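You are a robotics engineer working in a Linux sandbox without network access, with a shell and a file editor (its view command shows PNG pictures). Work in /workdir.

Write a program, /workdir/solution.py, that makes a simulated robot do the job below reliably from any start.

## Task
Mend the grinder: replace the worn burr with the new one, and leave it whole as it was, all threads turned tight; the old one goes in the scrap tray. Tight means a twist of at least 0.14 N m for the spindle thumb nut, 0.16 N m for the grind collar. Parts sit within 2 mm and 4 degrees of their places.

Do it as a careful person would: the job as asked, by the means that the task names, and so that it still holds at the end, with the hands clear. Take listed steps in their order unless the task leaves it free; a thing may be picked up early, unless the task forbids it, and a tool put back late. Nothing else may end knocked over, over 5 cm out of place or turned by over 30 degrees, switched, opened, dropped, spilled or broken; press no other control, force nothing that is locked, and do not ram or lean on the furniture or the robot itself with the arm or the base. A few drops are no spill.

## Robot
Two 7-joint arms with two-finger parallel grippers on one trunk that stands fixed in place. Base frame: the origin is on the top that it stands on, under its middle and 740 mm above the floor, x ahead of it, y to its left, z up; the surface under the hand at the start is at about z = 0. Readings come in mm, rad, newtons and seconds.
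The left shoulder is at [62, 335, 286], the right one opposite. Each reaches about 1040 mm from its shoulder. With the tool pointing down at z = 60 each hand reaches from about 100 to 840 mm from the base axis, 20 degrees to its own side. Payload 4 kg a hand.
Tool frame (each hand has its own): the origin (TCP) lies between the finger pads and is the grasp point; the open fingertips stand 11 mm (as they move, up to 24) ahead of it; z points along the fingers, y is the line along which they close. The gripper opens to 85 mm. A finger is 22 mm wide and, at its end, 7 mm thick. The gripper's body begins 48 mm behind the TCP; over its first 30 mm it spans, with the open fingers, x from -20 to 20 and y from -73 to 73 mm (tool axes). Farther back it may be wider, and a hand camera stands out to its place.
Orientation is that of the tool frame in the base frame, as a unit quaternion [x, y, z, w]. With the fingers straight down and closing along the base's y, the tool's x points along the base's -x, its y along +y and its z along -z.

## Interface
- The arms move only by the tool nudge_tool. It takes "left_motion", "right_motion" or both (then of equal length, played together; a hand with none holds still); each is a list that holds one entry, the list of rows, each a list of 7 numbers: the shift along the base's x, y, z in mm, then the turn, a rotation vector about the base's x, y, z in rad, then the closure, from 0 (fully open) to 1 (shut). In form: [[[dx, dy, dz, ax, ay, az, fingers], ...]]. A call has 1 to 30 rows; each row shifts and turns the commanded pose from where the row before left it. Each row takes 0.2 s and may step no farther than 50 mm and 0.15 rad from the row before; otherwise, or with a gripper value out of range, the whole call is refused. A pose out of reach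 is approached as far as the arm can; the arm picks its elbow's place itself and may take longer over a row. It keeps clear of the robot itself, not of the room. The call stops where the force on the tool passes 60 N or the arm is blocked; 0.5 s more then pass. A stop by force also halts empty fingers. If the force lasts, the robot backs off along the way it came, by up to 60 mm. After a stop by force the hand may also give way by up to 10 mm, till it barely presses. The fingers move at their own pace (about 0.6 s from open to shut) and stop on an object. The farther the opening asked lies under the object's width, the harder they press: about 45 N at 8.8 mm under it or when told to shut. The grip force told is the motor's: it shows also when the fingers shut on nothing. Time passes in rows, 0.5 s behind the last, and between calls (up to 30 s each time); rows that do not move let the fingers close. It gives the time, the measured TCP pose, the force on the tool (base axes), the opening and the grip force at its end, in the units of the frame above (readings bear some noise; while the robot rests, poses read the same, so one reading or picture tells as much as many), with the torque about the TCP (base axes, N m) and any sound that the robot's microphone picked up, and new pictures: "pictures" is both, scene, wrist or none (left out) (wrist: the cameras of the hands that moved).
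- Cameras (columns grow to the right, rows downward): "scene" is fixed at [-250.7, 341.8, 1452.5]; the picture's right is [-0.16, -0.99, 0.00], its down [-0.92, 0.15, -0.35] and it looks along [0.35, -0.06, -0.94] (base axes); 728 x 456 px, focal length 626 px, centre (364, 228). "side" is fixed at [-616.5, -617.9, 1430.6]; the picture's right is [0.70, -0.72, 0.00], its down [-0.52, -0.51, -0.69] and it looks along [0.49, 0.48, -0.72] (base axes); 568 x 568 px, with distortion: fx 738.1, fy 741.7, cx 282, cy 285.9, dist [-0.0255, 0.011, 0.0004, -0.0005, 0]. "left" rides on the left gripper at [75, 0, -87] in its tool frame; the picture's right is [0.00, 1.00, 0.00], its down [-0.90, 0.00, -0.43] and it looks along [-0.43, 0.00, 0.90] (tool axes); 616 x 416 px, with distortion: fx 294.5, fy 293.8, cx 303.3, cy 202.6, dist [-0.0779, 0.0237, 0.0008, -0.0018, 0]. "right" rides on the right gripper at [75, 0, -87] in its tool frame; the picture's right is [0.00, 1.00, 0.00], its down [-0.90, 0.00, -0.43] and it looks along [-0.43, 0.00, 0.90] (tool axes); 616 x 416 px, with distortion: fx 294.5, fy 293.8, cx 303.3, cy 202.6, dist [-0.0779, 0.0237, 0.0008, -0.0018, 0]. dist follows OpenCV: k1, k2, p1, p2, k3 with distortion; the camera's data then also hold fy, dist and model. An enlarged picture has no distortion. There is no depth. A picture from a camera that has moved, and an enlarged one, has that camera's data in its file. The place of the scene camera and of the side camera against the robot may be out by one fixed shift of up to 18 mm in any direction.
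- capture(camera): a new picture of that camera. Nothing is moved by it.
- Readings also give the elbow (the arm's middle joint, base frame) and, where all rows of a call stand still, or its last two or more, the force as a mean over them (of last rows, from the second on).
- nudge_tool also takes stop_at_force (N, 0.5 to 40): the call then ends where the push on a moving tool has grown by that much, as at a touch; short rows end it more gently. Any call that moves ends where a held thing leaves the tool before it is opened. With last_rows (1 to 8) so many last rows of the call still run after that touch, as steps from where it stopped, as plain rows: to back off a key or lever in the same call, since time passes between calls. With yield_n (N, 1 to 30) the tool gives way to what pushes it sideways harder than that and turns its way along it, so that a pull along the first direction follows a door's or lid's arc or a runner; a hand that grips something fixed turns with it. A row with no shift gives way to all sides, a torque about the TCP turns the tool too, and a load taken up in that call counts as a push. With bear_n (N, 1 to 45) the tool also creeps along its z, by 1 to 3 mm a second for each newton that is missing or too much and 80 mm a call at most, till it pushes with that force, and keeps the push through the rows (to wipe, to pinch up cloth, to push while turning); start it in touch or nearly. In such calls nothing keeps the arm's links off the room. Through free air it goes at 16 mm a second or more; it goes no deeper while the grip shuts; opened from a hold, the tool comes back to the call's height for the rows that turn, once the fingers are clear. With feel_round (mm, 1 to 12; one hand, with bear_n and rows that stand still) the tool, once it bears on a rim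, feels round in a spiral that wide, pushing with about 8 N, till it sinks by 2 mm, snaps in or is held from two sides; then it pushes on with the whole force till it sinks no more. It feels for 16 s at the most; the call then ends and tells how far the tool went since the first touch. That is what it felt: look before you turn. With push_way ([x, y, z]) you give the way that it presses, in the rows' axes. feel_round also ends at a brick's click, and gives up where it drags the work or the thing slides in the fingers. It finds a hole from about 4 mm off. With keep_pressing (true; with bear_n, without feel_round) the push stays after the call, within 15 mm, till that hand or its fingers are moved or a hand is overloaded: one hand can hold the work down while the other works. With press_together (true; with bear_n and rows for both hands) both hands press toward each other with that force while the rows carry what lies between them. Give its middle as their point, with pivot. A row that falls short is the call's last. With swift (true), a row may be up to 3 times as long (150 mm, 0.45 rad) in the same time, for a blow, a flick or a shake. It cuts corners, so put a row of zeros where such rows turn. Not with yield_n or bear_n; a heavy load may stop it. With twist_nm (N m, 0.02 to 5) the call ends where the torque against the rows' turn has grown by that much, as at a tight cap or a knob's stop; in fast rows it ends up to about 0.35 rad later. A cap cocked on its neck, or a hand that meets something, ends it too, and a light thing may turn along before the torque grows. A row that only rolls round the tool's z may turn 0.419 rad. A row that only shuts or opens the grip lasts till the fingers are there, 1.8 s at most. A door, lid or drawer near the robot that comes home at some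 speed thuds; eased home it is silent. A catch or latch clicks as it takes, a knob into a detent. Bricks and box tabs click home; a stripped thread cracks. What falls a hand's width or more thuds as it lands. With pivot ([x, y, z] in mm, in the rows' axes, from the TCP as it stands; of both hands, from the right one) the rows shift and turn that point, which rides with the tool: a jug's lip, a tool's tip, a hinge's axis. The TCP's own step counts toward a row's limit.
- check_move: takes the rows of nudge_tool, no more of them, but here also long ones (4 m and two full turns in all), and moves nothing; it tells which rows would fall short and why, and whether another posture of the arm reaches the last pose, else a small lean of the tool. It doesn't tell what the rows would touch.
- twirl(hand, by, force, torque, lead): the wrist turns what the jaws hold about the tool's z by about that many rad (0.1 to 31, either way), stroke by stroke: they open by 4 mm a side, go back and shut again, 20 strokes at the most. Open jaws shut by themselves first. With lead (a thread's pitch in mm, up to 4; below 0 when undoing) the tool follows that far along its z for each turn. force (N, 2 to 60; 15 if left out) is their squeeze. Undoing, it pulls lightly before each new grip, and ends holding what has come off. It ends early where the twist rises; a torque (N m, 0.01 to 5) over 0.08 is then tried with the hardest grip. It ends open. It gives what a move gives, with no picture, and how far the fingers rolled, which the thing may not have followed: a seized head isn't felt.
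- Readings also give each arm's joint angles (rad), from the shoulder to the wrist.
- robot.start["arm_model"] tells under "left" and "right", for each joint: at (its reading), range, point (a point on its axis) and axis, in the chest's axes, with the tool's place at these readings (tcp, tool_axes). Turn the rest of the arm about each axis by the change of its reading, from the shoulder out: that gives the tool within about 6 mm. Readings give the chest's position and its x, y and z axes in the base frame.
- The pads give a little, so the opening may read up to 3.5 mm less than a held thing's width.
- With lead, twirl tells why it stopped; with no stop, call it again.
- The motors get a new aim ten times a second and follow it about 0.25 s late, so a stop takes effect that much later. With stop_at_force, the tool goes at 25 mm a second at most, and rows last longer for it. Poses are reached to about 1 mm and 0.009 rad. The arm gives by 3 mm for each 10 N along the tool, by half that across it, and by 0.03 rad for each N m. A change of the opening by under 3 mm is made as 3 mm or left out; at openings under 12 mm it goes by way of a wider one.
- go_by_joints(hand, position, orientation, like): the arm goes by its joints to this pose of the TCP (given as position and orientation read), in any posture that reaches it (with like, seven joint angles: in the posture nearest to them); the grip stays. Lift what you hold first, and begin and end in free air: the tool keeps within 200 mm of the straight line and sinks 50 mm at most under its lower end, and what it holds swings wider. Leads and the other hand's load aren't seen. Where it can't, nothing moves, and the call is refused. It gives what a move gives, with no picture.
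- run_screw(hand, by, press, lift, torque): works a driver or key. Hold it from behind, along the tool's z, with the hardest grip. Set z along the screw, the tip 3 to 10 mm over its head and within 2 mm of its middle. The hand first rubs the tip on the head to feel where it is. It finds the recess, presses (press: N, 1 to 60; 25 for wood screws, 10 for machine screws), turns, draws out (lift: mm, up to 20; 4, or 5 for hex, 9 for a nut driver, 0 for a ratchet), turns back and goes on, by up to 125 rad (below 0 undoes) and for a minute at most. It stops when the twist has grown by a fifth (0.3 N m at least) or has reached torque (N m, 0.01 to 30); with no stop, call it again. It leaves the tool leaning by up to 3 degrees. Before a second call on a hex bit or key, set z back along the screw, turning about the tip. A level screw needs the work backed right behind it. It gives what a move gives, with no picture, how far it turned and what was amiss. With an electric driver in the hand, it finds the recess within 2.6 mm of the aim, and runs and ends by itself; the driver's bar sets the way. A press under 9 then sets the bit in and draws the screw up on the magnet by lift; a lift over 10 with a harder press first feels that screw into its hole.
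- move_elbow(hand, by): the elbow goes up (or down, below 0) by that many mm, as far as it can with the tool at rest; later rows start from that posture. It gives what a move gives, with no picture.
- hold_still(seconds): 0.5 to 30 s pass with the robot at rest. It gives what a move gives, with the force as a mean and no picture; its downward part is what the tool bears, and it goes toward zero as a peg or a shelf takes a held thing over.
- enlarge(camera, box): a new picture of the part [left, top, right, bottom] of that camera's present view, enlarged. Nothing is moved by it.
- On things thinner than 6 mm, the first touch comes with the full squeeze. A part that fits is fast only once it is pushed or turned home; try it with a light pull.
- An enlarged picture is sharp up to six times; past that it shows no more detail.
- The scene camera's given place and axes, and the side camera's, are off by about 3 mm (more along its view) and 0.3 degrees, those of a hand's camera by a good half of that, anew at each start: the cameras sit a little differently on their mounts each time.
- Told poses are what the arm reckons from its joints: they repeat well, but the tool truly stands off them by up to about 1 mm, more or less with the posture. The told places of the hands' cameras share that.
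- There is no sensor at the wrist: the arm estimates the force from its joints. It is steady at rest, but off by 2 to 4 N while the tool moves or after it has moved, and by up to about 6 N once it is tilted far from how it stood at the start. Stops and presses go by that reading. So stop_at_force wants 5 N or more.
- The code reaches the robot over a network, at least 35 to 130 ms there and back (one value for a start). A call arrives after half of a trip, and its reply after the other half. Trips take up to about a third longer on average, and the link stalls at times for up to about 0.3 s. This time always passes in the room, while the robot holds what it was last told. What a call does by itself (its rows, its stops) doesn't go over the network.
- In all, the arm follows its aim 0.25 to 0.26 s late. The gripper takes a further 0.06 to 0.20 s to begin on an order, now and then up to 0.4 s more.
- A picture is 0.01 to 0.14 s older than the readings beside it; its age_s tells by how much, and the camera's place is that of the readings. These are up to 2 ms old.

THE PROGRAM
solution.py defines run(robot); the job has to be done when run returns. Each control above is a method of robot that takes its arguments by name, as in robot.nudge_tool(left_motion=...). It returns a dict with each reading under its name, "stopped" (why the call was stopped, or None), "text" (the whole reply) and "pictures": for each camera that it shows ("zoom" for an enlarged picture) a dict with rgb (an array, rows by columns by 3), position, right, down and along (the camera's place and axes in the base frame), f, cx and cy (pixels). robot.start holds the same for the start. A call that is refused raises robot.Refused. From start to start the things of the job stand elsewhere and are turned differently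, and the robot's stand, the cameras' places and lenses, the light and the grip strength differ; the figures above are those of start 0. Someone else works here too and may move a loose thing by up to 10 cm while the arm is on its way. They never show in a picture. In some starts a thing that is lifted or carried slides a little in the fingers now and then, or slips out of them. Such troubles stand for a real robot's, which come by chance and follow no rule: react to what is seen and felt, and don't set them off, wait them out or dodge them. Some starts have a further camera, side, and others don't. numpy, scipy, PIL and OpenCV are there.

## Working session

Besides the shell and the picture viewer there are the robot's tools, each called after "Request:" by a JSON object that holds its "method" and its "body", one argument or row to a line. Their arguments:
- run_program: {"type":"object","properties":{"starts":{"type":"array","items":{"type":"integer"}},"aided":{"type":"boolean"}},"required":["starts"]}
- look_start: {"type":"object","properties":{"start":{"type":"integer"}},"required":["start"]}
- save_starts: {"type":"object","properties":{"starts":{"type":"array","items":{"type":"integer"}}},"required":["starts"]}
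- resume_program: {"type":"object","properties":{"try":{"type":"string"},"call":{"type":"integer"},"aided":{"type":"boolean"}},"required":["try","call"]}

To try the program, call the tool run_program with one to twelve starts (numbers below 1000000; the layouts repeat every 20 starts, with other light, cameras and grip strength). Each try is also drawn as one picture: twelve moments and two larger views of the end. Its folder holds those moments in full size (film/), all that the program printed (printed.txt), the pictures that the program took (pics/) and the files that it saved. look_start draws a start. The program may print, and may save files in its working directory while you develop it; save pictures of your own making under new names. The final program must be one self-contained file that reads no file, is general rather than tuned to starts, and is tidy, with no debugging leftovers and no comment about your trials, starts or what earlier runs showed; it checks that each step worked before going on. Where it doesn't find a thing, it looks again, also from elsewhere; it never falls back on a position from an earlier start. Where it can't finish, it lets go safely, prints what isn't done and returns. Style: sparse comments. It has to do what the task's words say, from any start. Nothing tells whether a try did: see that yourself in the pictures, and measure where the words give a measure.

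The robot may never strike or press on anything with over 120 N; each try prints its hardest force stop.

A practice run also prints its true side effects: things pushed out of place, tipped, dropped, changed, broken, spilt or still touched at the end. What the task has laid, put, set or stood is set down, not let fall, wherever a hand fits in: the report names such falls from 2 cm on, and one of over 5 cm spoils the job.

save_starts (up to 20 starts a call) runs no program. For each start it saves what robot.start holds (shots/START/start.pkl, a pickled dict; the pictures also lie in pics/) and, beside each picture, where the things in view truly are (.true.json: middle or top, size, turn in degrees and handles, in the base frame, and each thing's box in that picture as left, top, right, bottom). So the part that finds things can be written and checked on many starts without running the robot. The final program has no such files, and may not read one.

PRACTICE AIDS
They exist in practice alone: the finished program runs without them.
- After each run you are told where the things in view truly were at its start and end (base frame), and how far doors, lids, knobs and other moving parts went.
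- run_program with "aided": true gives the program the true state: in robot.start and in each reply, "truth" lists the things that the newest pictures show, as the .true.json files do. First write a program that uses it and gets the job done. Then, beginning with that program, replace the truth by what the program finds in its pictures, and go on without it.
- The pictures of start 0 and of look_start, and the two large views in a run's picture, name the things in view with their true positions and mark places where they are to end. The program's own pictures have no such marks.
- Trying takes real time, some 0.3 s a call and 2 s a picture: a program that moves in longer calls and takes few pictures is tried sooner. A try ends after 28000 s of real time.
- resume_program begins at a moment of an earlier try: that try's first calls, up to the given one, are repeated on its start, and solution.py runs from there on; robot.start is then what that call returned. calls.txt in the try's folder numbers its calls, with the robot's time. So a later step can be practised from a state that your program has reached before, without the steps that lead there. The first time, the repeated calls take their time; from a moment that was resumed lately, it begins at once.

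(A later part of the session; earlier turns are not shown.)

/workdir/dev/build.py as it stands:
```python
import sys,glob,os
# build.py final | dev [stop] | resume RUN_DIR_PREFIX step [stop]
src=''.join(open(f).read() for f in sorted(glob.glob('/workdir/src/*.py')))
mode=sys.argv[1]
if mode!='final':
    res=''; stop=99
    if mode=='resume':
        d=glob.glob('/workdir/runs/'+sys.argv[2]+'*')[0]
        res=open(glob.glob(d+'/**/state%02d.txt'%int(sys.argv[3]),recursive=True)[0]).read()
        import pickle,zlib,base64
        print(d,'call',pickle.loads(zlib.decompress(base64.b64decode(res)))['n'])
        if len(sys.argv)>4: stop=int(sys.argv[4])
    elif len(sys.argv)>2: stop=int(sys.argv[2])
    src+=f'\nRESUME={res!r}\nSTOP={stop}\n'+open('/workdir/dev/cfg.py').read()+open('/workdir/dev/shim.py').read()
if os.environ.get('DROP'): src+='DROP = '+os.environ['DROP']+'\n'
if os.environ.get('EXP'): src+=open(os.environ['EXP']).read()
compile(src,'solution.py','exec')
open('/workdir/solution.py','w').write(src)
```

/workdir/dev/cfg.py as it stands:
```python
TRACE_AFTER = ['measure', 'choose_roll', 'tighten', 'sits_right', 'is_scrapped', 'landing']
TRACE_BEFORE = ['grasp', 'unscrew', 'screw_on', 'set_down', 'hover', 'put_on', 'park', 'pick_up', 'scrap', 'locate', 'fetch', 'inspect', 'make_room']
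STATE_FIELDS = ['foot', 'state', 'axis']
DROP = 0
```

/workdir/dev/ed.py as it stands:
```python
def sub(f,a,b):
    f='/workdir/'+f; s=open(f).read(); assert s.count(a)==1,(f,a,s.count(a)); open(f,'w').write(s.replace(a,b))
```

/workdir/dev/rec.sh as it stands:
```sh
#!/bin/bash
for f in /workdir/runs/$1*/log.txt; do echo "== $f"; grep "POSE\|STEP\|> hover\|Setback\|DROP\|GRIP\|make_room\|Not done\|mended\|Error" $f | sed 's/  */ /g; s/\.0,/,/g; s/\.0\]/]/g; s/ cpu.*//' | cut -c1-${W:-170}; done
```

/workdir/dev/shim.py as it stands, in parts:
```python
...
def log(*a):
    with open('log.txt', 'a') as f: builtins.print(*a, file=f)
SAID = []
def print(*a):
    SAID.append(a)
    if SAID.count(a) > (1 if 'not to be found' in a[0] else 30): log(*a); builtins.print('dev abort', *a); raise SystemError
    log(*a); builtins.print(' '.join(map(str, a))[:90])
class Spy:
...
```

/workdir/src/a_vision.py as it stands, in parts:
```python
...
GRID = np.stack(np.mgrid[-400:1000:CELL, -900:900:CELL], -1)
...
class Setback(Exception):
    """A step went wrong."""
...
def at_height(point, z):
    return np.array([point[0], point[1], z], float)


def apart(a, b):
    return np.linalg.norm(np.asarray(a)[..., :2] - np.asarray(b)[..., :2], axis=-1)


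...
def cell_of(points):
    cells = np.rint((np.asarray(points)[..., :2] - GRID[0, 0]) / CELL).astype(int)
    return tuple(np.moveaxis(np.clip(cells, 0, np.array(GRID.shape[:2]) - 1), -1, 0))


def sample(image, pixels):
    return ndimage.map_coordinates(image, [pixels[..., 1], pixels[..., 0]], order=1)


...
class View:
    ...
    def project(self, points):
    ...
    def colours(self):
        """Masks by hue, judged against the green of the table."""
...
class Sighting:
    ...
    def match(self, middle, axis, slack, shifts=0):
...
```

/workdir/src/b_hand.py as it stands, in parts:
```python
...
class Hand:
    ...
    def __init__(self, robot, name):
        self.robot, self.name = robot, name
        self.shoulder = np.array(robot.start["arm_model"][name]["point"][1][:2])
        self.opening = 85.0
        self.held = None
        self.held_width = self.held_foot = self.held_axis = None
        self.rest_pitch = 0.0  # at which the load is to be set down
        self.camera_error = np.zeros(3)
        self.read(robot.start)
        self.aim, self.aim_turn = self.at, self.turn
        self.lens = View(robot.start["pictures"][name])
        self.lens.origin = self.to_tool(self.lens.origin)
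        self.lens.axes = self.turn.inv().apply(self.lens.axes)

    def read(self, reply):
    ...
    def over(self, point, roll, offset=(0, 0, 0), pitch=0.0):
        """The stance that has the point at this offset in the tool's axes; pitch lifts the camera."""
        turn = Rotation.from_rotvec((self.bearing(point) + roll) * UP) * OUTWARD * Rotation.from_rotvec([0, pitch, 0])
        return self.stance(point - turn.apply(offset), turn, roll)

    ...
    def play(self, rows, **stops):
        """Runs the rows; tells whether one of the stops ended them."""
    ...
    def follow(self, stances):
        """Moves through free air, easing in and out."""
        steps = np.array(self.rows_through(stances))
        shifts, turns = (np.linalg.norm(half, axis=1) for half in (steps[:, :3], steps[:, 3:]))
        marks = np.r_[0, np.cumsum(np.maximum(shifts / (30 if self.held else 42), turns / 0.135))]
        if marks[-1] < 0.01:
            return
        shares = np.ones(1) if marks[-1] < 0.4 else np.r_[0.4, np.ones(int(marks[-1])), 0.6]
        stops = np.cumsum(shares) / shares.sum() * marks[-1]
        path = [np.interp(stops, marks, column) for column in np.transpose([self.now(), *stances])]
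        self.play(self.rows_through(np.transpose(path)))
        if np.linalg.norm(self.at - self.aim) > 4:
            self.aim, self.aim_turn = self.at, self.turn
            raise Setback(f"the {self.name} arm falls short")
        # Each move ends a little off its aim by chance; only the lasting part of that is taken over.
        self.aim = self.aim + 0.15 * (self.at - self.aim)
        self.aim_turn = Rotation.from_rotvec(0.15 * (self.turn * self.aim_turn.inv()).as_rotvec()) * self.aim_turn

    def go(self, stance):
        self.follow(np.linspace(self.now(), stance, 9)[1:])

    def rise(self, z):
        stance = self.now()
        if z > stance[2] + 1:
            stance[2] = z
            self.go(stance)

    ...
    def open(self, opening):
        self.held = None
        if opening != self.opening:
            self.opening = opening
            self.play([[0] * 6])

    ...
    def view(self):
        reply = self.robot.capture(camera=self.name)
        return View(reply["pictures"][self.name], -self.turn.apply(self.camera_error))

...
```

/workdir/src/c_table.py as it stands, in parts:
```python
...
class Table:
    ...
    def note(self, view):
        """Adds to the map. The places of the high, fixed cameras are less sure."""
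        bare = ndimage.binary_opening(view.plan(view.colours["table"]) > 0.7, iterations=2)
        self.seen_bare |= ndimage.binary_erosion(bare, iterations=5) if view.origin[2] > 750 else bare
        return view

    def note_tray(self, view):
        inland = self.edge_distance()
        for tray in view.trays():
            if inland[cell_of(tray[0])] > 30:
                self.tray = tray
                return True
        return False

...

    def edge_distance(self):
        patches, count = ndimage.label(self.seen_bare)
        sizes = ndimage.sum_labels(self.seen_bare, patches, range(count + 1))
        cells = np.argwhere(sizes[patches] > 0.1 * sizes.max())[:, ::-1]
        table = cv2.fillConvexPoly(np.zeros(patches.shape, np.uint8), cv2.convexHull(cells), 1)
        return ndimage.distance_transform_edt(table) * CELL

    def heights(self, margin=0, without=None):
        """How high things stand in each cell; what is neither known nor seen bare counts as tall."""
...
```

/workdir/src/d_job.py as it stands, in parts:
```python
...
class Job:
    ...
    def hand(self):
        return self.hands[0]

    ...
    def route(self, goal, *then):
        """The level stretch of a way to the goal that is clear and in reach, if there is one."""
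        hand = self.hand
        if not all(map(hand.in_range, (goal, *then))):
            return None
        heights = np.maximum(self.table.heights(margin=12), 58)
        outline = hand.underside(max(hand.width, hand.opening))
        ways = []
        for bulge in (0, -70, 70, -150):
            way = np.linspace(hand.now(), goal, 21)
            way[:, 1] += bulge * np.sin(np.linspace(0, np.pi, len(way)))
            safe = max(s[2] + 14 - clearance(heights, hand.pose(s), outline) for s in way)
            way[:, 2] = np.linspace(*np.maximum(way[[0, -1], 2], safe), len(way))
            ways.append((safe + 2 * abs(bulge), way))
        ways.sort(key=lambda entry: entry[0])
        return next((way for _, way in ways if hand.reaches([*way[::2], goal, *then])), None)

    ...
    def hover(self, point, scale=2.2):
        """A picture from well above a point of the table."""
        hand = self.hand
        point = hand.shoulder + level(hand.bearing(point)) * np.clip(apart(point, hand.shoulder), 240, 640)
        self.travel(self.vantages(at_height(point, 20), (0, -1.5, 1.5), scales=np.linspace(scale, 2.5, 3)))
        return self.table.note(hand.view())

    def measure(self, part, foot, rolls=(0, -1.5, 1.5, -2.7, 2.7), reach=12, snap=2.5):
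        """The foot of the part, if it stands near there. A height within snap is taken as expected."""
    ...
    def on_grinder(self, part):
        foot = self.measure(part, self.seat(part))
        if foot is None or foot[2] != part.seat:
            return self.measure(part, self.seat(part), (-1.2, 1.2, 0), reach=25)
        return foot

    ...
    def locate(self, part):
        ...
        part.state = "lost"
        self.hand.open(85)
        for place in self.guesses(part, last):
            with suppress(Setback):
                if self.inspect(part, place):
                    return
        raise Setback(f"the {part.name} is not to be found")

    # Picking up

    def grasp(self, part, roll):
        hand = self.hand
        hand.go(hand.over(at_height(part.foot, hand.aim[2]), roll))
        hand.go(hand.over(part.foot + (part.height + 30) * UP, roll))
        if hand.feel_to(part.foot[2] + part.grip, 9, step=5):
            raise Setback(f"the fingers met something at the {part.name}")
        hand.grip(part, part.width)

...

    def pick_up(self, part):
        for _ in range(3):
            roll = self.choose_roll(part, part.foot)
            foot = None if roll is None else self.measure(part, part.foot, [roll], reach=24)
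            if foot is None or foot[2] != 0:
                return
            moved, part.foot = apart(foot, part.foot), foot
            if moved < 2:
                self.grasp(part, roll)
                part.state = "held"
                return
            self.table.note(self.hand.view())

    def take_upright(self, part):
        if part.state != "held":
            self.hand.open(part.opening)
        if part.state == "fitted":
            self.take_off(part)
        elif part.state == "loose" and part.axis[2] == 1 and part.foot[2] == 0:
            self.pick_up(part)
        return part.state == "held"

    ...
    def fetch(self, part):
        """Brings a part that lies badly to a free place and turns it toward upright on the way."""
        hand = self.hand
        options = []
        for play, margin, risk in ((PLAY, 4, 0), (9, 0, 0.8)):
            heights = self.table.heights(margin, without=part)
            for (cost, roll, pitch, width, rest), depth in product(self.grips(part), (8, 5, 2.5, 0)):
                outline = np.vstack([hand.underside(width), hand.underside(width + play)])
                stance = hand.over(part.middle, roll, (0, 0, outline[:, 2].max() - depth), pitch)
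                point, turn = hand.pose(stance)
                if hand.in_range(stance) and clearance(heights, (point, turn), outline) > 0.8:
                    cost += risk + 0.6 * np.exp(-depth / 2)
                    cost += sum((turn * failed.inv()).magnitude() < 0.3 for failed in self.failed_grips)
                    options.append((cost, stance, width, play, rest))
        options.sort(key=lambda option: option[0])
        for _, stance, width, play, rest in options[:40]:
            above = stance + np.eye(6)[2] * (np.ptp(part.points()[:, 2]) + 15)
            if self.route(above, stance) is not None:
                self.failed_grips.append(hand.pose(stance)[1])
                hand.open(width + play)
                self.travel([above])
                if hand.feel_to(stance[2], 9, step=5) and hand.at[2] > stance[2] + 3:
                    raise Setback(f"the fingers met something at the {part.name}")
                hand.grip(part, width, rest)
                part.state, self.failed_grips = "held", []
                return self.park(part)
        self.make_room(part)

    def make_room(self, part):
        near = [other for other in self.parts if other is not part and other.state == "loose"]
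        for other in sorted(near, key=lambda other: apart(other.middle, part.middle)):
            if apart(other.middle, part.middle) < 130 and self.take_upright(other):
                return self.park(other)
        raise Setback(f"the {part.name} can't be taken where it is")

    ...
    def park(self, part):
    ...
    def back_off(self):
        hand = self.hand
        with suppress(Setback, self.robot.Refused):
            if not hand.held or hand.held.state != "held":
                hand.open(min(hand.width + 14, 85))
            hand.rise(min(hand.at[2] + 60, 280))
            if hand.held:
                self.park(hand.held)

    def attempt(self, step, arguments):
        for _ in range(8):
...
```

```bash
cd /workdir; cp -r src old/v3; for s in 48 50 51 57 59; do W=150 dev/rec.sh 026_start$s | grep -v "STEP\|hover"; done
```

```text
== /workdir/runs/026_start48/log.txt
Setback: the fingers missed the new burr
 POSE 299 new burr at [127. -1. 14.] -> [ 86.9 4.1 -13.6] tilt 101 head 165 sup -0.07 truth ([210, -52, 11], 0, -75.0) err 137.5
 POSE 321 new burr at [208. -48. 14.] -> [209.9 -52.2 11. ] tilt 0 head 78 sup 0.38 truth ([210, -52, 11], 0, -75.0) err 0.2
The grinder is mended.
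== /workdir/runs/026_start50/log.txt
Setback: the ring slipped out of the fingers
 POSE 160 ring at [160. 52. 18.] -> [146. 42.7 -10.4] tilt 152 head -74 sup -0.01 truth ([468, 137, 14], 0, -77.0) err 336.4
 POSE 180 ring at [468. 136. 18.] -> [467.3 137.1 12.2] tilt 2 head 55 sup 0.39 truth ([468, 137, 14], 0, -77.0) err 1.9
Setback: the fingers missed the new burr
 POSE 355 new burr at [146. 46. 14.] -> [158.1 68.8 -16.5] tilt 174 head 52 sup -0.23 truth ([61, 87, 11], 0, -61.0) err 102.6
 POSE 376 new burr at [64. 88. 14.] -> [61.2 87.5 11.6] tilt 1 head 85 sup 0.4 truth ([61, 87, 11], 0, -61.0) err 0.8
Setback: the collar does not go on
The grinder is mended.
== /workdir/runs/026_start51/log.txt
Setback: the nut slipped out of the fingers
 POSE 235 nut at [ 550. -103. 160.] -> [ 550.8 -102.9 163.1] tilt 3 head 153 sup 0.46 truth ([550, -103, 163], 0, -103.0) err 0.8
 POSE 517 hopper at [401. 45. 28.] -> [374. 72.9 30.1] tilt 81 head -75 sup -0.22 truth ([344, 122, 28], 0, -164.0) err 57.6
 POSE 535 hopper at [348. 120. 28.] -> [344.7 122.4 28.3] tilt 0 head -129 sup 0.4 truth ([344, 122, 28], 0, -164.0) err 0.9
Setback: the hopper does not go on
Setback: the hopper is still in the hand
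The grinder is mended.
== /workdir/runs/026_start57/log.txt
Setback: the nut slipped out of the fingers
 POSE 253 nut at [564. 12. 9.] -> [562.8 11.8 7.6] tilt 2 head -168 sup 0.46 truth ([564, 11, 8], 0, -33.0) err 1.5
Setback: the nut slipped out of the fingers
 POSE 292 nut at [568. 16. 9.] -> [568.1 17. 7.7] tilt 2 head -163 sup 0.46 truth ([569, 16, 8], 0, -44.0) err 1.4
Setback: the ring slipped out of the fingers
 POSE 490 ring at [ 404. -272. 18.] -> [ 406.2 -274.8 13.2] tilt 179 head -171 sup 0.42 truth ([406, -274, 14], 178, 172.0) err 1.1
 GRIP ring width 46.6 stance [ 0.15 349.17 25.82 -1.52 0.57 0.11] rest 0.98 joints [-0.14 0.8 0.26 2.03 -0.91 0.92 -0.25]
 POSE 524 ring at [ 400. -195. 18.] -> [ 400.1 -196.1 23.4] tilt 88 head -66 sup 0.31 truth ([400, -196, 23], 90, -156.0) err 0.4
 GRIP ring width 46.6 stance [ 0.36 365.42 35.04 -1.52 0.53 0.24] rest 0.95 joints [-0.04 0.78 0.06 1.97 -0.75 0.86 -0.43]
The grinder is mended.
== /workdir/runs/026_start59/log.txt
 POSE 489 hopper at [396. -88. 28.] -> [ 423.2 -124.6 7.7] tilt 33 head 52 sup -0.1 truth ([432, -115, 28], 90, -118.0) err 24.1
 POSE 507 hopper at [ 432. -116. 28.] -> [ 432.4 -115. 27.6] tilt 90 head -28 sup 0.41 truth ([432, -115, 28], 90, -118.0) err 0.6
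 GRIP hopper width 58.0 stance [ 0.52 434.43 38.33 -1.01 0.18 0.34] rest 0.98 joints [ 0.35 0.83 0.07 1.64 -0.39 1. -0.52]
The grinder is mended.
```

```bash
cd /workdir && cat dev/ctx.sh; dev/ctx.sh 026_start48 "Setback" 9 1 | cut -c1-170;  dev/ctx.sh 026_start50 "Setback: the collar" 9 1 | cut -c1-200; dev/ctx.sh 026_start51 "Setback: the hopper does" 8 22 | cut -c1-200
```

```text
#!/bin/bash
# ctx.sh RUN pattern before after [nth]
f=$(ls /workdir/runs/$1*/log.txt | head -1); n=$(grep -n -- "$2" $f | sed -n "${5:-1}p" | cut -d: -f1)
sed -n "$((n-$3>1?n-$3:1)),$((n+$4))p" $f | grep -v "check every row is in reach" | sed "s/  */ /g; s/{'stop_at_force': /sf/; s/{'camera': 'right', 'box'.*//; s/ q7 [-0-9.]* el [-0-9]*//; s/(right hand): the force on the tool changed.*/touch/" | cut -c1-${W:-190}
 < find_face (new burr [127.06 -0.93 22. ] 24) = ([126.62 -1.18 20.74] 0.95)
 < measure (new burr [127.06 -0.93 0. ] (-0.93)) = [126.83 -1.09 0. ]
 > grasp (new burr -0.93)
 #274 t405.2 r n2 d[32.1 15.3 0. ] a0.00 o50 -> [127.6, -1.0, 141.5] w 49.1 g 0.0 F [-0.7, -1.1, 0.9] Mz -0.08 
 #275 t406.7 r n4 d[ -0.1 -0. -89.5] a0.00 o50 -> [127.1, -1.2, 52.1] w 49.1 g 0.0 F [-1.9, -0.1, -1.2] Mz -0.01 
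 TRUTH new burr [179.0, -33.0, 11.0] 0 -83.0
 #276 t408.5 r n6 d[ 0. 0. -25.5] a0.00 o50 sf9} -> [127.1, -1.1, 26.4] w 49.1 g 0.0 F [0.9, -1.4, -0.7] Mz -0.25 
 TRUTH new burr [210.0, -52.0, 11.0] 0 -75.0
 #277 t409.7 r n1 d[0. 0. 0.] a0.00 o18 -> [127.1, -1.2, 26.3] w 18.4 g 0.0 F [0.8, -1.4, -0.7] Mz -0.25 
Setback: the fingers missed the new burr
 #278 t410.7 r n1 d[0. 0. 0.] a0.00 o32 -> [127.1, -1.2, 26.3] w 32.4 g 0.1 F [0.9, -1.4, -0.6] Mz -0.25 
 < find_face (ring [251.62 204.52 150. ] 12) = ([251.31 204.49 150.23] 0.96)
 < measure (ring [251.62 204.52 123. ]) = [251.3 204.45 123. ]
 #523 t717.2 r n3 d[15.1 42.7 0. ] a-0.00 o45 -> [251.9, 205.2, 221.3] w 58.9 g 40.7 F [1.6, -0.2, 0.5] Mz 0.02 
 TRUTH collar [252.0, 205.0, 202.0] 0 -164.0
 #524 t718.5 r n3 d[ -0. -0.1 -36.9] a0.00 o45 -> [251.1, 205.0, 185.1] w 58.9 g 40.6 F [0.9, 0.1, -0.8] Mz 0.11 
 TRUTH collar [251.0, 205.0, 166.0] 0 -164.0
 #525 t721.2 r n13 d[ 0. 0. -36.5] a0.00 o45 sf6} -> [251.6, 204.6, 163.0] w 58.9 g 41.1 F [2.2, 0.6, 1.1] Mz -0.07 ["stopped in row 11 touch
 TRUTH collar [252.0, 204.0, 144.0] 0 -164.0
 #526 t726.9 r n2 d[0. 0. 0.] a0.00 o45 {'bear_n': 12, 'feel_round': 3} -> [251.6, 204.5, 162.9] w 58.9 g 40.7 F [2.2, 1.2, 0.9] Mz -0.07 ['the right tool went since the first touch: [0.0, -
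Setback: the collar does not go on
 #527 t728.2 r n4 d[-0. 0. 60.] a0.00 o45 -> [251.5, 203.7, 223.1] w 58.9 g 40.5 F [0.9, 0.3, 0.4] Mz 0.07 
 TRUTH hopper [550.0, -103.0, 196.0] 1 164.0
 #550 t778.0 r n1 d[ 0. -0. -11.] a-0.00 o44 -> [549.9, -102.9, 217.3] w 57.9 g 43.5 F [-0.5, 0.3, 0.4] Mz -0.05 
 TRUTH hopper [550.0, -103.0, 185.0] 1 164.0
 #551 t779.8 r n8 d[ 0. 0. -21.9] a0.00 o44 sf6} -> [550.4, -102.7, 212.2] w 57.9 g 43.7 F [0.8, 0.6, 1.6] Mz -0.09 ["stopped in row 6 touch
 TRUTH hopper [550.0, -103.0, 180.0] 1 164.0
 #552 t797.0 r n2 d[0. 0. 0.] a0.00 o44 {'bear_n': 12, 'feel_round': 3} -> [548.5, -103.1, 211.7] w 57.6 g 43.6 F [3.1, -0.4, 6.7] Mz -0.09 ['the right tool went since the first touch: [-1.6
 TRUTH ring [550.0, -103.0, 137.0] 0 175.0
 TRUTH hopper [549.0, -103.0, 179.0] 0 166.0
Setback: the hopper does not go on
 #553 t798.3 r n4 d[ 0. -0. 60.] a-0.00 o44 -> [546.2, -102.9, 266.4] w 57.6 g 44.0 F [0.8, 1.3, -1.6] Mz -0.03 
 TRUTH hopper [547.0, -103.0, 234.0] 1 167.0
Setback: the hopper is still in the hand
 #554 t799.2 r n2 d[ 0. 0. 13.6] a0.00 o44 -> [546.6, -103.0, 280.1] w 57.6 g 44.1 F [0.4, 2.4, -1.6] Mz -0.03 
 TRUTH hopper [547.0, -103.0, 248.0] 1 167.0
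 > park (hopper)
 TRUTH hopper [547.0, -103.0, 247.0] 1 167.0
 < choose_roll (hopper [400. 44. 0.] [..]) = 0.00
 < landing ([400. 44. 0.]) = [ 0.84 507.18 49.65 -0. 0. -0. ]
 #558 t802.5 r n9 d[-164.2 126.9 -53.4] a0.36 o44 -> [381.6, 24.1, 225.8] w 57.6 g 43.4 F [1.5, 0.2, -1.3] Mz -0.08 
 TRUTH hopper [382.0, 24.0, 193.0] 1 -172.0
 #559 t803.6 r n3 d[ 0.1 -0. -59.4] a-0.00 o44 -> [382.3, 24.1, 166.3] w 57.6 g 43.1 F [1.5, 0.4, -1.2] Mz -0.05 
 TRUTH hopper [383.0, 25.0, 134.0] 1 -172.0
 #560 t803.6 capture {'camera': 'right'}
 TRUTH hopper [383.0, 24.0, 134.0] 1 -172.0
 < choose_roll (hopper [ 408. -260. 0.] [..]) = 0.00
 TRUTH hopper [383.0, 24.0, 135.0] 1 -172.0
```

```bash
cd /workdir && export W=130; dev/ctx.sh 026_start57 "Setback: the nut" 7 0 1; echo; dev/ctx.sh 026_start57 "Setback: the nut" 6 0 2; echo; dev/ctx.sh 026_start57 "Setback: the ring" 8 0; echo; dev/ctx.sh 026_start51 "Setback: the nut" 5 0; echo; grep -n "TRUTH hopper" runs/026_start59/log.txt | sed -n 5,16p; dev/ctx.sh 026_start59 "TRUTH hopper.* 90 " 8 0
```

```text
 TRUTH nut [410.0, 117.0, 189.0] 0 -35.0
 < choose_roll (nut [ 600. -120. 0.] [..]) = 0.00
 < landing ([ 600. -120. 0.]) = [ 0.38 578.33 26.43 0. 0. -0. ]
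 #227 t363.3 r n16 d[ 165.6 -246.9 -10.5] a-1.99 o6 -> [574.6, -130.4, 198.3] w 5.3 g 0.1 F [0.3, 1.2, -1.1] Mz -0.08 ['heard: thu
 TRUTH nut [476.0, -34.0, 31.0] 76 -152.0
Setback: the nut slipped out of the fingers

 < choose_roll (nut [ 608. -112. 0.] [..]) = 0.00
 < landing ([ 608. -112. 0.]) = [ 0.39 589.3 27.4 0. 0. -0. ]
 #267 t403.3 r n4 d[ 0. 0. 72.4] a0.00 o6 -> [562.8, 12.2, 100.2] w 8.7 g 2.6 F [-0.6, 0.0, 0.4] Mz -0.05 
 TRUTH nut [565.0, 12.0, 35.0] 0 -26.0
Setback: the nut slipped out of the fingers

 #463 t686.3 r n3 d[41.5 17.4 0. ] a-0.00 o65 -> [385.0, -196.4, 98.6] w 64.4 g 0.0 F [-0.4, -0.7, -0.1] Mz 0.02 
 #464 t687.4 r n2 d[ -0.1 0. -41.9] a-0.00 o65 -> [383.8, -196.3, 56.7] w 64.4 g 0.2 F [-0.7, -1.3, -0.9] Mz 0.05 
 #465 t689.3 r n6 d[ 0. 0. -26.] a0.00 o65 sf9} -> [384.7, -196.3, 31.3] w 64.4 g 0.1 F [-0.8, 0.0, -0.7] Mz 0.1 
 #466 t690.5 r n1 d[0. 0. 0.] a0.00 o33 -> [384.7, -196.3, 31.3] w 46.5 g 37.8 F [-0.5, -0.7, -0.4] Mz 0.16 
 > put_on (ring nut)
 #468 t692.5 r n7 d[ 0. 0. 177.3] a0.00 o33 -> [383.9, -196.2, 161.3] w 32.4 g 0.1 F [-0.6, 0.3, 0.3] Mz 0.01 ['stopped in row 6 (
 TRUTH ring [406.0, -274.0, 14.0] 178 172.0
Setback: the ring slipped out of the fingers

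 #220 t332.8 r n1 d[0. 0. 0.] a0.00 o6 -> [550.3, -102.8, 181.6] w 20.3 g 43.9 F [-0.1, -0.6, -0.9] Mz 0.08 
 #221 t336.7 r n17 d[0. 0. 4.6] a2.90 o6 {'twist_nm': 0.7} -> [550.2, -102.3, 185.9] w 20.3 g 43.8 F [-0.4, -0.5, -0.9] Mz 0.02 
 TRUTH nut [550.0, -103.0, 167.0] 0 -106.0
 #222 t337.8 r n2 d[0. 0. 7.1] a0.00 o6 sf40} -> [550.2, -102.3, 194.7] w 4.8 g 0.0 F [-1.0, -0.3, 2.3] Mz -0.13 ['stopped in row 
 TRUTH nut [550.0, -103.0, 163.0] 0 -103.0
Setback: the nut slipped out of the fingers

106:        TRUTH hopper [250.0, 130.0, 206.0] 0 -90.0
108:        TRUTH hopper [373.0, -104.0, 205.0] 0 -122.0
110:        TRUTH hopper [374.0, -104.0, 146.0] 0 -122.0
112:        TRUTH hopper [374.0, -104.0, 147.0] 0 -122.0
115:        TRUTH hopper [374.0, -105.0, 147.0] 0 -122.0
117:        TRUTH hopper [395.0, -88.0, 101.0] 0 -122.0
119:        TRUTH hopper [394.0, -89.0, 46.0] 0 -122.0
121:        TRUTH hopper [395.0, -88.0, 28.0] 0 -122.0
460:        TRUTH hopper [443.0, -114.0, 28.0] 0 -121.0
467:        TRUTH hopper [428.0, -111.0, 35.0] 62 -118.0
469:        TRUTH hopper [418.0, -108.0, 35.0] 66 -113.0
471:        TRUTH hopper [421.0, -110.0, 34.0] 71 -114.0
 TRUTH hopper [428.0, -111.0, 35.0] 62 -118.0
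 #299 t421.6 r n4 d[ 0. 0. -18.5] a0.00 o38 sf9} -> [472.1, -152.3, 26.3] w 38.1 g 0.0 F [0.5, -0.9, 1.2] Mz -0.04 
 TRUTH hopper [418.0, -108.0, 35.0] 66 -113.0
 #300 t422.8 r n1 d[0. 0. 0.] a0.00 o6 -> [472.0, -152.4, 27.4] w 20.7 g 42.0 F [0.7, -0.7, 2.1] Mz 0.03 
 TRUTH hopper [421.0, -110.0, 34.0] 71 -114.0
 > put_on (nut new burr)
 #302 t424.8 r n6 d[ 0. 0. 142.4] a0.00 o6 -> [472.0, -152.6, 169.8] w 20.7 g 42.2 F [0.9, -1.5, -3.1] Mz 0.01 
 TRUTH hopper [432.0, -115.0, 28.0] 90 -118.0
```

```bash
cd /workdir && export W=150; dev/ctx.sh 026_start59 "TRUTH hopper \[428" 13 3; for r in runs/021* runs/026*; do python3 - $r <<'E'
import sys,re
# jumps of resting parts
last={}; prev=''; held=None
for l in open(sys.argv[1]+'/log.txt'):
    if l.startswith('    #') and 'check' not in l: prev=l.strip()
    if l.startswith('  > '): act=l.strip()
    m=re.match(r'\s+TRUTH (.*?) \[(.*?)\] (\S+) (\S+)',l)
    if m:
        n=m[1]; p=eval(m[2]); o=last.get(n); last[n]=p
        if o and abs(o[2]-p[2])<1 and p[2]<31 and ((o[0]-p[0])**2+(o[1]-p[1])**2)**.5>12: print(sys.argv[1][5:],n,o[:2],p[:2],act[:28],'|',prev[:62])
E
done
```

```text
 > pick_up (nut)
 < choose_roll (nut [ 471.85 -152.18 0. ]) = 0.00
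 #294 t416.8 r n10 d[ 196.1 -259.5 -55. ] a-0.76 o38 -> [429.9, -170.9, 164.7] w 38.1 g 0.1 F [-1.0, 0.2, -0.8] Mz -0.07 
 #295 t418.0 r n3 d[ 0.1 0.1 -78. ] a0.00 o38 -> [430.9, -170.2, 86.9] w 38.1 g 0.1 F [0.7, -2.4, 1.3] Mz 0.14 
 TRUTH hopper [443.0, -114.0, 28.0] 0 -121.0
 #296 t418.0 enlarge 
 < find_face (nut [ 471.85 -152.18 15. ] 24) = ([ 472.12 -152.14 14.4 ] 0.97)
 < measure (nut [ 471.85 -152.18 0. ] (0.00)) = [ 472.22 -152.09 0. ]
 > grasp (nut 0.00)
 #297 t419.3 r n3 d[41.4 18.4 0. ] a-0.00 o38 -> [471.9, -151.2, 86.6] w 38.1 g 0.1 F [-0.7, -2.6, 0.3] Mz 0.05 
 #298 t420.3 r n2 d[ 0. -0.1 -41.9] a-0.00 o38 -> [473.7, -151.4, 48.6] w 38.1 g 0.8 F [0.5, -1.9, 7.8] Mz -0.08 
 TRUTH hopper [428.0, -111.0, 35.0] 62 -118.0
 #299 t421.6 r n4 d[ 0. 0. -18.5] a0.00 o38 sf9} -> [472.1, -152.3, 26.3] w 38.1 g 0.0 F [0.5, -0.9, 1.2] Mz -0.04 
 TRUTH hopper [418.0, -108.0, 35.0] 66 -113.0
 #300 t422.8 r n1 d[0. 0. 0.] a0.00 o6 -> [472.0, -152.4, 27.4] w 20.7 g 42.0 F [0.7, -0.7, 2.1] Mz 0.03 
021_start40 lid (416.0, 129.0) (396.0, 131.0) > pick_up (lid) | #552 t828.0 r n5 d[  -0.1    0.1 -155.7] a-0.00 o44  -> [389.1
021_start40 lid (396.0, 131.0) (366.0, 135.0) > pick_up (lid) | #553 t828.0 enlarge {'camera': 'right', 'box': [153, 25, 452, 
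021_start52 nut (312.0, 64.0) (303.0, 145.0) > grasp (nut 0.00) | #307 t454.4 r n2 d[ -0.    0.  -41.9] a0.00 o34  -> [311.9, 64
026_start48 new burr (126.0, -1.0) (179.0, -33.0) > grasp (new burr -0.93) | #275 t406.7 r n4 d[ -0.1  -0.  -89.5] a0.00 o50  -> [127.1, -1
026_start48 new burr (179.0, -33.0) (210.0, -52.0) > grasp (new burr -0.93) | #276 t408.5 r n6 d[  0.    0.  -25.5] a0.00 o50 {'stop_at_forc
026_start50 new burr (146.0, 46.0) (94.0, 72.0) > grasp (new burr 0.00) | #333 t442.8 r n2 d[ -0.   -0.1 -41.9] a0.00 o50  -> [146.4, 46
026_start50 new burr (94.0, 72.0) (61.0, 87.0) > grasp (new burr 0.00) | #334 t444.5 r n6 d[  0.    0.  -25.5] a0.00 o50 {'stop_at_forc
026_start51 hopper (400.0, 45.0) (344.0, 122.0) > pick_up (new burr) | #292 t412.7 r n9 d[240.4 208.4  -4. ] a-0.10 o50  -> [473.3, 8
026_start55 lid (536.0, -12.0) (529.0, 36.0) > pick_up (lid) | #510 t761.7 r n5 d[   0.     0.1 -158.4] a0.00 o40  -> [499.3,
026_start57 ring (385.0, -197.0) (406.0, -274.0) > put_on (ring nut) | #468 t692.5 r n7 d[  0.    0.  177.3] a0.00 o33  -> [383.9, -1
026_start59 hopper (395.0, -88.0) (443.0, -114.0) > pick_up (nut) | #295 t418.0 r n3 d[  0.1   0.1 -78. ] a0.00 o38  -> [430.9, -1
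```

```bash
cd /workdir && python3 - <<'E'
exec(open('dev/ed.py').read())
sub('src/b_hand.py','''        if np.linalg.norm(self.at - self.aim) > 4:
            self.aim, self.aim_turn = self.at, self.turn
            raise Setback(f"the {self.name} arm falls short")
        # Each move ends a little off its aim by chance; only the lasting part of that is taken over.
        self.aim = self.aim + 0.15 * (self.at - self.aim)
        self.aim_turn = Rotation.from_rotvec(0.15 * (self.turn * self.aim_turn.inv()).as_rotvec()) * self.aim_turn
''','''        if self.settle() > 4:
            raise Setback(f"the {self.name} arm falls short")

    def settle(self):
        """Each move ends a little off its aim by chance; only the lasting part of that is taken over."""
        miss = np.linalg.norm(self.at - self.aim)
        share = 1 if miss > 2.5 else 0.15
        self.aim = self.aim + share * (self.at - self.aim)
        self.aim_turn = Rotation.from_rotvec(share * (self.turn * self.aim_turn.inv()).as_rotvec()) * self.aim_turn
        return miss
''')
sub('src/b_hand.py','''        self.held = None
        if opening != self.opening:
            self.opening = opening
            self.play([[0] * 6])
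''','''        self.held = None
        before, self.opening = self.opening, opening
        if opening != before:
            self.play([[0] * 6])
        if opening > before:
            self.settle()
''')
sub('src/d_job.py','''            hand.rise(min(hand.at[2] + 60, 280))
            if hand.held:
                self.park(hand.held)
''','''            hand.rise(min(hand.at[2] + 60, 280))
        with suppress(Setback, self.robot.Refused):
            if hand.held:
                self.park(hand.held)
''')
sub('src/d_job.py','safe = max(s[2] + 14 - clearance','safe = max(s[2] + 22 - clearance')
sub('src/c_table.py','''    def edge_distance(self):''','''    def stray_near(self, view, point):
        """Whether the view shows something near the point where the map has bare table."""
        cells = GRID[apart(GRID, point) < 65]
        sight = np.linspace(np.c_[cells, np.zeros(len(cells))], view.origin, 50)
        bare = sight[0, (sight[..., 2] >= self.heights(margin=8)[cell_of(sight)]).all(0)]
        return sample(1.0 - view.colours["table"], view.project(bare)).sum() > 12

    def edge_distance(self):''')
sub('src/d_job.py','''    def pick_up(self, part):
        for _ in range(3):
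''','''    def pick_up(self, part):
        trust_map = False
        for _ in range(4):
''')
sub('src/d_job.py','''            if moved < 2:
                self.grasp(part, roll)
                part.state = "held"
                return
            self.table.note(self.hand.view())
''','''            if self.table.stray_near(self.table.note(self.hand.view()), foot) and not trust_map:
                self.look_around(part)
                trust_map = True
            elif moved < 2:
                self.grasp(part, roll)
                part.state = "held"
                return
''')
sub('src/d_job.py','''    # Picking up
''','''    def neighbours(self, part, within):
        near = [other for other in self.parts if other is not part and other.state == "loose"]
        near.sort(key=lambda other: apart(other.middle, part.middle))
        return [other for other in near if apart(other.middle, part.middle) < within]

    def look_around(self, part):
        """Brings the map up to date on the things that may have been moved next to the part."""
        self.table.note_tray(self.hover(part.middle))
        for other in self.neighbours(part, 190):
            foot = self.measure(other, other.foot, reach=24)
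            if foot is None or foot[2] != other.foot[2]:
                self.locate(other)
            else:
                other.foot = foot

    # Picking up
''')
sub('src/d_job.py','''        near = [other for other in self.parts if other is not part and other.state == "loose"]
        for other in sorted(near, key=lambda other: apart(other.middle, part.middle)):
            if apart(other.middle, part.middle) < 130 and self.take_upright(other):
''','''        for other in self.neighbours(part, 130):
            if self.take_upright(other):
''')
sub('src/d_job.py','''        hand = self.hand
        hand.go(hand.over(at_height(part.foot, hand.aim[2]), roll))
''','''        hand = self.hand
        hand.open(part.opening)
        hand.go(hand.over(at_height(part.foot, hand.aim[2]), roll))
''')
sub('src/d_job.py','''        if part.state != "held":
            self.hand.open(part.opening)
        if part.state == "fitted":''','''        if part.state == "fitted":''')
s=open('dev/cfg.py').read().replace("'make_room'","'make_room', 'look_around'"); open('dev/cfg.py','w').write(s)
E
sed -i 's/make_room/make_room\\|> look_around/' dev/rec.sh; grep -n "def take_upright" -A 22 src/d_job.py
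```

```text
283:    def take_upright(self, part):
284-        if part.state == "fitted":
285-            self.take_off(part)
286-        elif part.state == "loose" and part.axis[2] == 1 and part.foot[2] == 0:
287-            self.pick_up(part)
288-        return part.state == "held"
289-
290-    def take(self, part):
291-        """Gets the part upright into the fingers from wherever it is."""
292-        for _ in range(5):
293-            if self.take_upright(part):
294-                return
295-            self.locate(part)
296-            if self.take_upright(part):
297-                return
298-            self.fetch(part)
299-        raise Setback(f"the {part.name} can't be stood up")
300-
301-    def grips(self, part):
302-        """Ways to take the part as it lies, each with a cost for the tilt that it would leave."""
303-        tilt = np.arccos(part.axis[2])
304-        heading = np.arctan2(part.axis[1], part.axis[0]) - self.hand.bearing(part.middle)
305-        if np.sin(tilt) < 0.2:
```

```bash
cd /workdir && python3 - <<'E'
exec(open('dev/ed.py').read())
sub('src/d_job.py','''        hand.open(part.opening)
        hand.go(hand.over(at_height(part.foot, hand.aim[2]), roll))
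''','''        hand.go(hand.over(at_height(part.foot, hand.aim[2]), roll))
''')
sub('src/d_job.py','''        hand = self.hand
        foot = self.on_grinder(part)
''','''        hand = self.hand
        hand.open(part.opening)
        foot = self.on_grinder(part)
''')
sub('src/d_job.py','''        for _ in range(4):
            roll = self.choose_roll''','''        for _ in range(4):
            self.hand.open(part.opening)
            roll = self.choose_roll''')
sub('dev/shim.py','''    log(*a); builtins.print(' '.join(map(str, a))[:90])''','''    log(*a)
    if 'slipped' not in a[0] and SAID.count(a) < 3: builtins.print(' '.join(map(str, a))[:90])''')
E
DROP=0.35 python3 dev/build.py dev
```

```text
(no output)
```

Request:
{"method": "run_program", "body": {
  "starts": [40,41,42,43,45,46,47,49],
  "aided": true
}}

```text
start 40: the program ran to its end; ended at 919 s after 660 calls; force stops 0; side effects: decaf hopper was dropped, not set down; decaf ring was dropped, not set down; decaf burr was dropped, not set down; picture: runs/027_start40/film.png
truly, at the start (base frame, mm): new burr middle [86.0, -58.0, 11.0], turned 42.0 degrees; amber bean hopper middle [212.0, 174.0, 179.0], turned -78.0 degrees; timber hopper lid middle [212.0, 174.0, 215.0], turned -78.0 degrees; grind collar middle [212.0, 174.0, 139.0], turned -78.0 degrees; decaf scrap top [268.0, 15.0, 4.0], turned 2.0 degrees; grinder leaflet middle [352.0, 534.0, 133.0], turned -91.0 degrees; scrap tray middle [268.0, 15.0, 13.0], turned 2.0 degrees; decaf grinder body middle [190.0, 170.0, 79.0], turned -78.0 degrees
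truly, at the end (base frame, mm): new burr middle [-8.0, -77.0, 11.0], turned 29.0 degrees; outer burr ring middle [513.0, -32.0, 14.0], turned 97.0 degrees; amber bean hopper middle [417.0, 16.0, 28.0], turned 100.0 degrees; timber hopper lid middle [416.0, 129.0, 14.0], turned -99.0 degrees; grind collar middle [401.0, -100.0, 18.0], turned -41.0 degrees; worn burr middle [273.0, 13.0, 15.0], turned -93.0 degrees; decaf scrap top [268.0, 15.0, 4.0], turned 2.0 degrees; scrap tray middle [268.0, 15.0, 13.0], turned 2.0 degrees; decaf grinder body middle [190.0, 170.0, 79.0], turned -78.0 degrees
Setback: the new burr can't be taken where it is
Setback: the new burr can't be taken where it is
Not done: fit the new burr, fit the nut, fit the ring, fit the collar, fit the hopper, fit

start 41: the program ran to its end; ended at 991 s after 750 calls; force stops 0; side effects: none; picture: runs/027_start41/film.png
truly, at the start (base frame, mm): new burr middle [150.0, 27.0, 11.0], turned 151.0 degrees; amber bean hopper middle [234.0, 204.0, 179.0], turned -83.0 degrees; timber hopper lid middle [234.0, 204.0, 215.0], turned -83.0 degrees; grind collar middle [234.0, 204.0, 139.0], turned -83.0 degrees; decaf scrap top [278.0, -83.0, 4.0], turned -83.0 degrees; decaf grinder body middle [212.0, 201.0, 79.0], turned -83.0 degrees; grinder leaflet middle [343.0, 594.0, 133.0], turned -71.0 degrees
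truly, at the end (base frame, mm): new burr middle [234.0, 204.0, 137.0], turned 165.0 degrees; amber bean hopper middle [234.0, 204.0, 179.0], turned 1.0 degrees; timber hopper lid middle [234.0, 204.0, 215.0], turned -57.0 degrees; grind collar middle [234.0, 204.0, 139.0], turned -59.0 degrees; worn burr middle [284.0, -84.0, 15.0], turned -125.0 degrees; decaf scrap top [278.0, -83.0, 4.0], turned -83.0 degrees; scrap tray middle [278.0, -83.0, 13.0], turned -83.0 degrees; decaf grinder body middle [212.0, 201.0, 79.0], turned -83.0 degrees
The grinder is mended.

start 42: the program ran to its end; ended at 555 s after 427 calls; force stops 0; side effects: none; picture: runs/027_start42/film.png
truly, at the start (base frame, mm): new burr middle [400.0, 22.0, 11.0], turned 121.0 degrees; amber bean hopper middle [328.0, 124.0, 179.0], turned -85.0 degrees; timber hopper lid middle [328.0, 124.0, 215.0], turned -85.0 degrees; grind collar middle [328.0, 124.0, 139.0], turned -85.0 degrees; decaf scrap top [218.0, -102.0, 4.0], turned -65.0 degrees; decaf grinder body middle [306.0, 122.0, 79.0], turned -85.0 degrees; scrap tray middle [218.0, -102.0, 13.0], turned -65.0 degrees
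truly, at the end (base frame, mm): new burr middle [328.0, 124.0, 137.0], turned -155.0 degrees; outer burr ring middle [589.0, -75.0, 14.0], turned -118.0 degrees; amber bean hopper middle [493.0, -27.0, 28.0], turned -110.0 degrees; timber hopper lid middle [364.0, -75.0, 14.0], turned -104.0 degrees; spindle thumb nut middle [309.0, 93.0, 128.0], turned -110.0 degrees; grind collar middle [460.0, -140.0, 18.0], turned 160.0 degrees; worn burr middle [212.0, -107.0, 15.0], turned -106.0 degrees; decaf scrap top [218.0, -102.0, 4.0], turned -65.0 degrees; decaf grinder body middle [306.0, 122.0, 79.0], turned -85.0 degrees; scrap tray middle [218.0, -102.0, 13.0], turned -65.0 degrees; grinder leaflet middle [548.0, 340.0, 133.0], turned -77.0 degrees
Setback: the nut can't be taken where it is
Setback: the nut can't be taken where it is
Not done: fit the nut, fit the ring, fit the collar, fit the hopper, fit the lid, check th

start 43: the program ran to its end; ended at 1048 s after 750 calls; force stops 0; side effects: none; picture: runs/027_start43/film.png
truly, at the start (base frame, mm): new burr middle [6.0, 111.0, 11.0], turned 68.0 degrees; amber bean hopper middle [267.0, 247.0, 179.0], turned -88.0 degrees; timber hopper lid middle [267.0, 247.0, 215.0], turned -88.0 degrees; grind collar middle [267.0, 247.0, 139.0], turned -88.0 degrees; decaf scrap top [286.0, -43.0, 4.0], turned -88.0 degrees; grinder leaflet middle [408.0, 607.0, 133.0], turned -88.0 degrees; decaf grinder body middle [244.0, 246.0, 79.0], turned -88.0 degrees; scrap tray middle [286.0, -43.0, 13.0], turned -88.0 degrees
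truly, at the end (base frame, mm): new burr middle [267.0, 247.0, 137.0], turned 132.0 degrees; amber bean hopper middle [268.0, 246.0, 179.0], turned -88.0 degrees; timber hopper lid middle [267.0, 247.0, 215.0], turned 4.0 degrees; grind collar middle [267.0, 247.0, 139.0], turned -170.0 degrees; worn burr middle [284.0, -49.0, 15.0], turned -107.0 degrees; decaf scrap top [286.0, -43.0, 4.0], turned -88.0 degrees; scrap tray middle [286.0, -43.0, 13.0], turned -88.0 degrees; decaf grinder body middle [244.0, 246.0, 79.0], turned -88.0 degrees
Setback: the fingers missed the new burr
Setback: the right arm falls short
The grinder is mended.

start 45: the program ran to its end; ended at 833 s after 616 calls; force stops 0; side effects: none; picture: runs/027_start45/film.png
truly, at the start (base frame, mm): new burr middle [233.0, -6.0, 11.0], turned 176.0 degrees; amber bean hopper middle [341.0, 191.0, 179.0], turned -79.0 degrees; timber hopper lid middle [341.0, 191.0, 215.0], turned -79.0 degrees; grind collar middle [341.0, 191.0, 139.0], turned -79.0 degrees; decaf scrap top [407.0, -92.0, 4.0], turned -79.0 degrees; decaf grinder body middle [319.0, 187.0, 79.0], turned -79.0 degrees
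truly, at the end (base frame, mm): new burr middle [233.0, -6.0, 11.0], turned 176.0 degrees; outer burr ring middle [319.0, 38.0, 50.0], turned -83.0 degrees; amber bean hopper middle [540.0, -56.0, 28.0], turned -166.0 degrees; timber hopper lid middle [496.0, 48.0, 14.0], turned -100.0 degrees; spindle thumb nut middle [341.0, 191.0, 155.0], turned -79.0 degrees; grind collar middle [318.0, 38.0, 18.0], turned -166.0 degrees; worn burr middle [341.0, 191.0, 137.0], turned -79.0 degrees; decaf scrap top [407.0, -92.0, 4.0], turned -79.0 degrees; decaf grinder body middle [319.0, 187.0, 79.0], turned -79.0 degrees; scrap tray middle [407.0, -92.0, 13.0], turned -79.0 degrees
Setback: the ring is not to be found
dev abort Setback: the ring is not to be found

start 46: the program ran to its end; ended at 706 s after 546 calls; force stops 0; side effects: decaf burr worn was dropped, not set down; picture: runs/027_start46/film.png
truly, at the start (base frame, mm): new burr middle [163.0, 18.0, 11.0], turned 31.0 degrees; amber bean hopper middle [372.0, 185.0, 179.0], turned -90.0 degrees; timber hopper lid middle [372.0, 185.0, 215.0], turned -90.0 degrees; grind collar middle [372.0, 185.0, 139.0], turned -90.0 degrees; decaf scrap top [393.0, 30.0, 4.0], turned -31.0 degrees; scrap tray middle [393.0, 30.0, 13.0], turned -31.0 degrees
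truly, at the end (base frame, mm): new burr middle [372.0, 185.0, 137.0], turned 165.0 degrees; outer burr ring middle [240.0, -28.0, 14.0], turned -89.0 degrees; amber bean hopper middle [320.0, -96.0, 28.0], turned -106.0 degrees; timber hopper lid middle [553.0, -4.0, 14.0], turned -114.0 degrees; spindle thumb nut middle [304.0, 78.0, 10.0], turned 25.0 degrees; grind collar middle [492.0, -100.0, 18.0], turned 157.0 degrees; worn burr middle [392.0, 25.0, 15.0], turned 162.0 degrees; decaf scrap top [393.0, 29.0, 4.0], turned -32.0 degrees; decaf grinder body middle [349.0, 185.0, 79.0], turned -90.0 degrees; scrap tray middle [393.0, 29.0, 13.0], turned -32.0 degrees
Setback: the nut can't be taken where it is
Setback: the nut can't be taken where it is
Not done: fit the nut, fit the ring, fit the collar, fit the hopper, fit the lid, check th

start 47: the program ran to its end; ended at 446 s after 309 calls; force stops 0; side effects: none; picture: runs/027_start47/film.png
truly, at the start (base frame, mm): new burr middle [120.0, -21.0, 11.0], turned 128.0 degrees; amber bean hopper middle [275.0, 60.0, 179.0], turned -91.0 degrees; timber hopper lid middle [275.0, 60.0, 215.0], turned -91.0 degrees; grind collar middle [275.0, 60.0, 139.0], turned -91.0 degrees; decaf scrap top [281.0, -230.0, 4.0], turned -91.0 degrees; decaf grinder body middle [253.0, 61.0, 79.0], turned -91.0 degrees; grinder leaflet middle [442.0, 448.0, 133.0], turned -79.0 degrees; scrap tray middle [281.0, -230.0, 13.0], turned -91.0 degrees
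truly, at the end (base frame, mm): new burr middle [120.0, -21.0, 11.0], turned 128.0 degrees; outer burr ring middle [521.0, -137.0, 14.0], turned -129.0 degrees; amber bean hopper middle [453.0, -52.0, 28.0], turned -116.0 degrees; timber hopper lid middle [477.0, 60.0, 14.0], turned -109.0 degrees; spindle thumb nut middle [293.0, -34.0, 8.0], turned 74.0 degrees; grind collar middle [416.0, -160.0, 18.0], turned -43.0 degrees; worn burr middle [275.0, 60.0, 137.0], turned -91.0 degrees; decaf scrap top [281.0, -230.0, 4.0], turned -91.0 degrees; decaf grinder body middle [253.0, 61.0, 79.0], turned -91.0 degrees; scrap tray middle [281.0, -230.0, 13.0], turned -91.0 degrees; grinder leaflet middle [442.0, 448.0, 133.0], turned -79.0 degrees
Setback: the nut can't be taken where it is
Setback: the nut can't be taken where it is
Not done: take off the nut, scrap the worn burr, fit the new burr, fit the nut, fit the ri

start 49: the program ran to its end; ended at 1304 s after 916 calls; force stops 0; side effects: none; picture: runs/027_start49/film.png
truly, at the start (base frame, mm): new burr middle [433.0, 79.0, 11.0], turned -116.0 degrees; amber bean hopper middle [347.0, 181.0, 179.0], turned -84.0 degrees; timber hopper lid middle [347.0, 181.0, 215.0], turned -84.0 degrees; grind collar middle [347.0, 181.0, 139.0], turned -84.0 degrees; decaf scrap top [298.0, -85.0, 4.0], turned -129.0 degrees; scrap tray middle [298.0, -85.0, 13.0], turned -129.0 degrees; decaf grinder body middle [325.0, 179.0, 79.0], turned -84.0 degrees
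truly, at the end (base frame, mm): new burr middle [348.0, 181.0, 137.0], turned -131.0 degrees; amber bean hopper middle [347.0, 182.0, 179.0], turned -85.0 degrees; timber hopper lid middle [347.0, 182.0, 215.0], turned -88.0 degrees; grind collar middle [347.0, 181.0, 139.0], turned -172.0 degrees; worn burr middle [296.0, -83.0, 15.0], turned -152.0 degrees; decaf scrap top [298.0, -85.0, 4.0], turned -129.0 degrees; scrap tray middle [298.0, -85.0, 13.0], turned -129.0 degrees; decaf grinder body middle [325.0, 179.0, 79.0], turned -84.0 degrees
Setback: the ring does not go on
Setback: the hopper does not go on
The grinder is mended.
```

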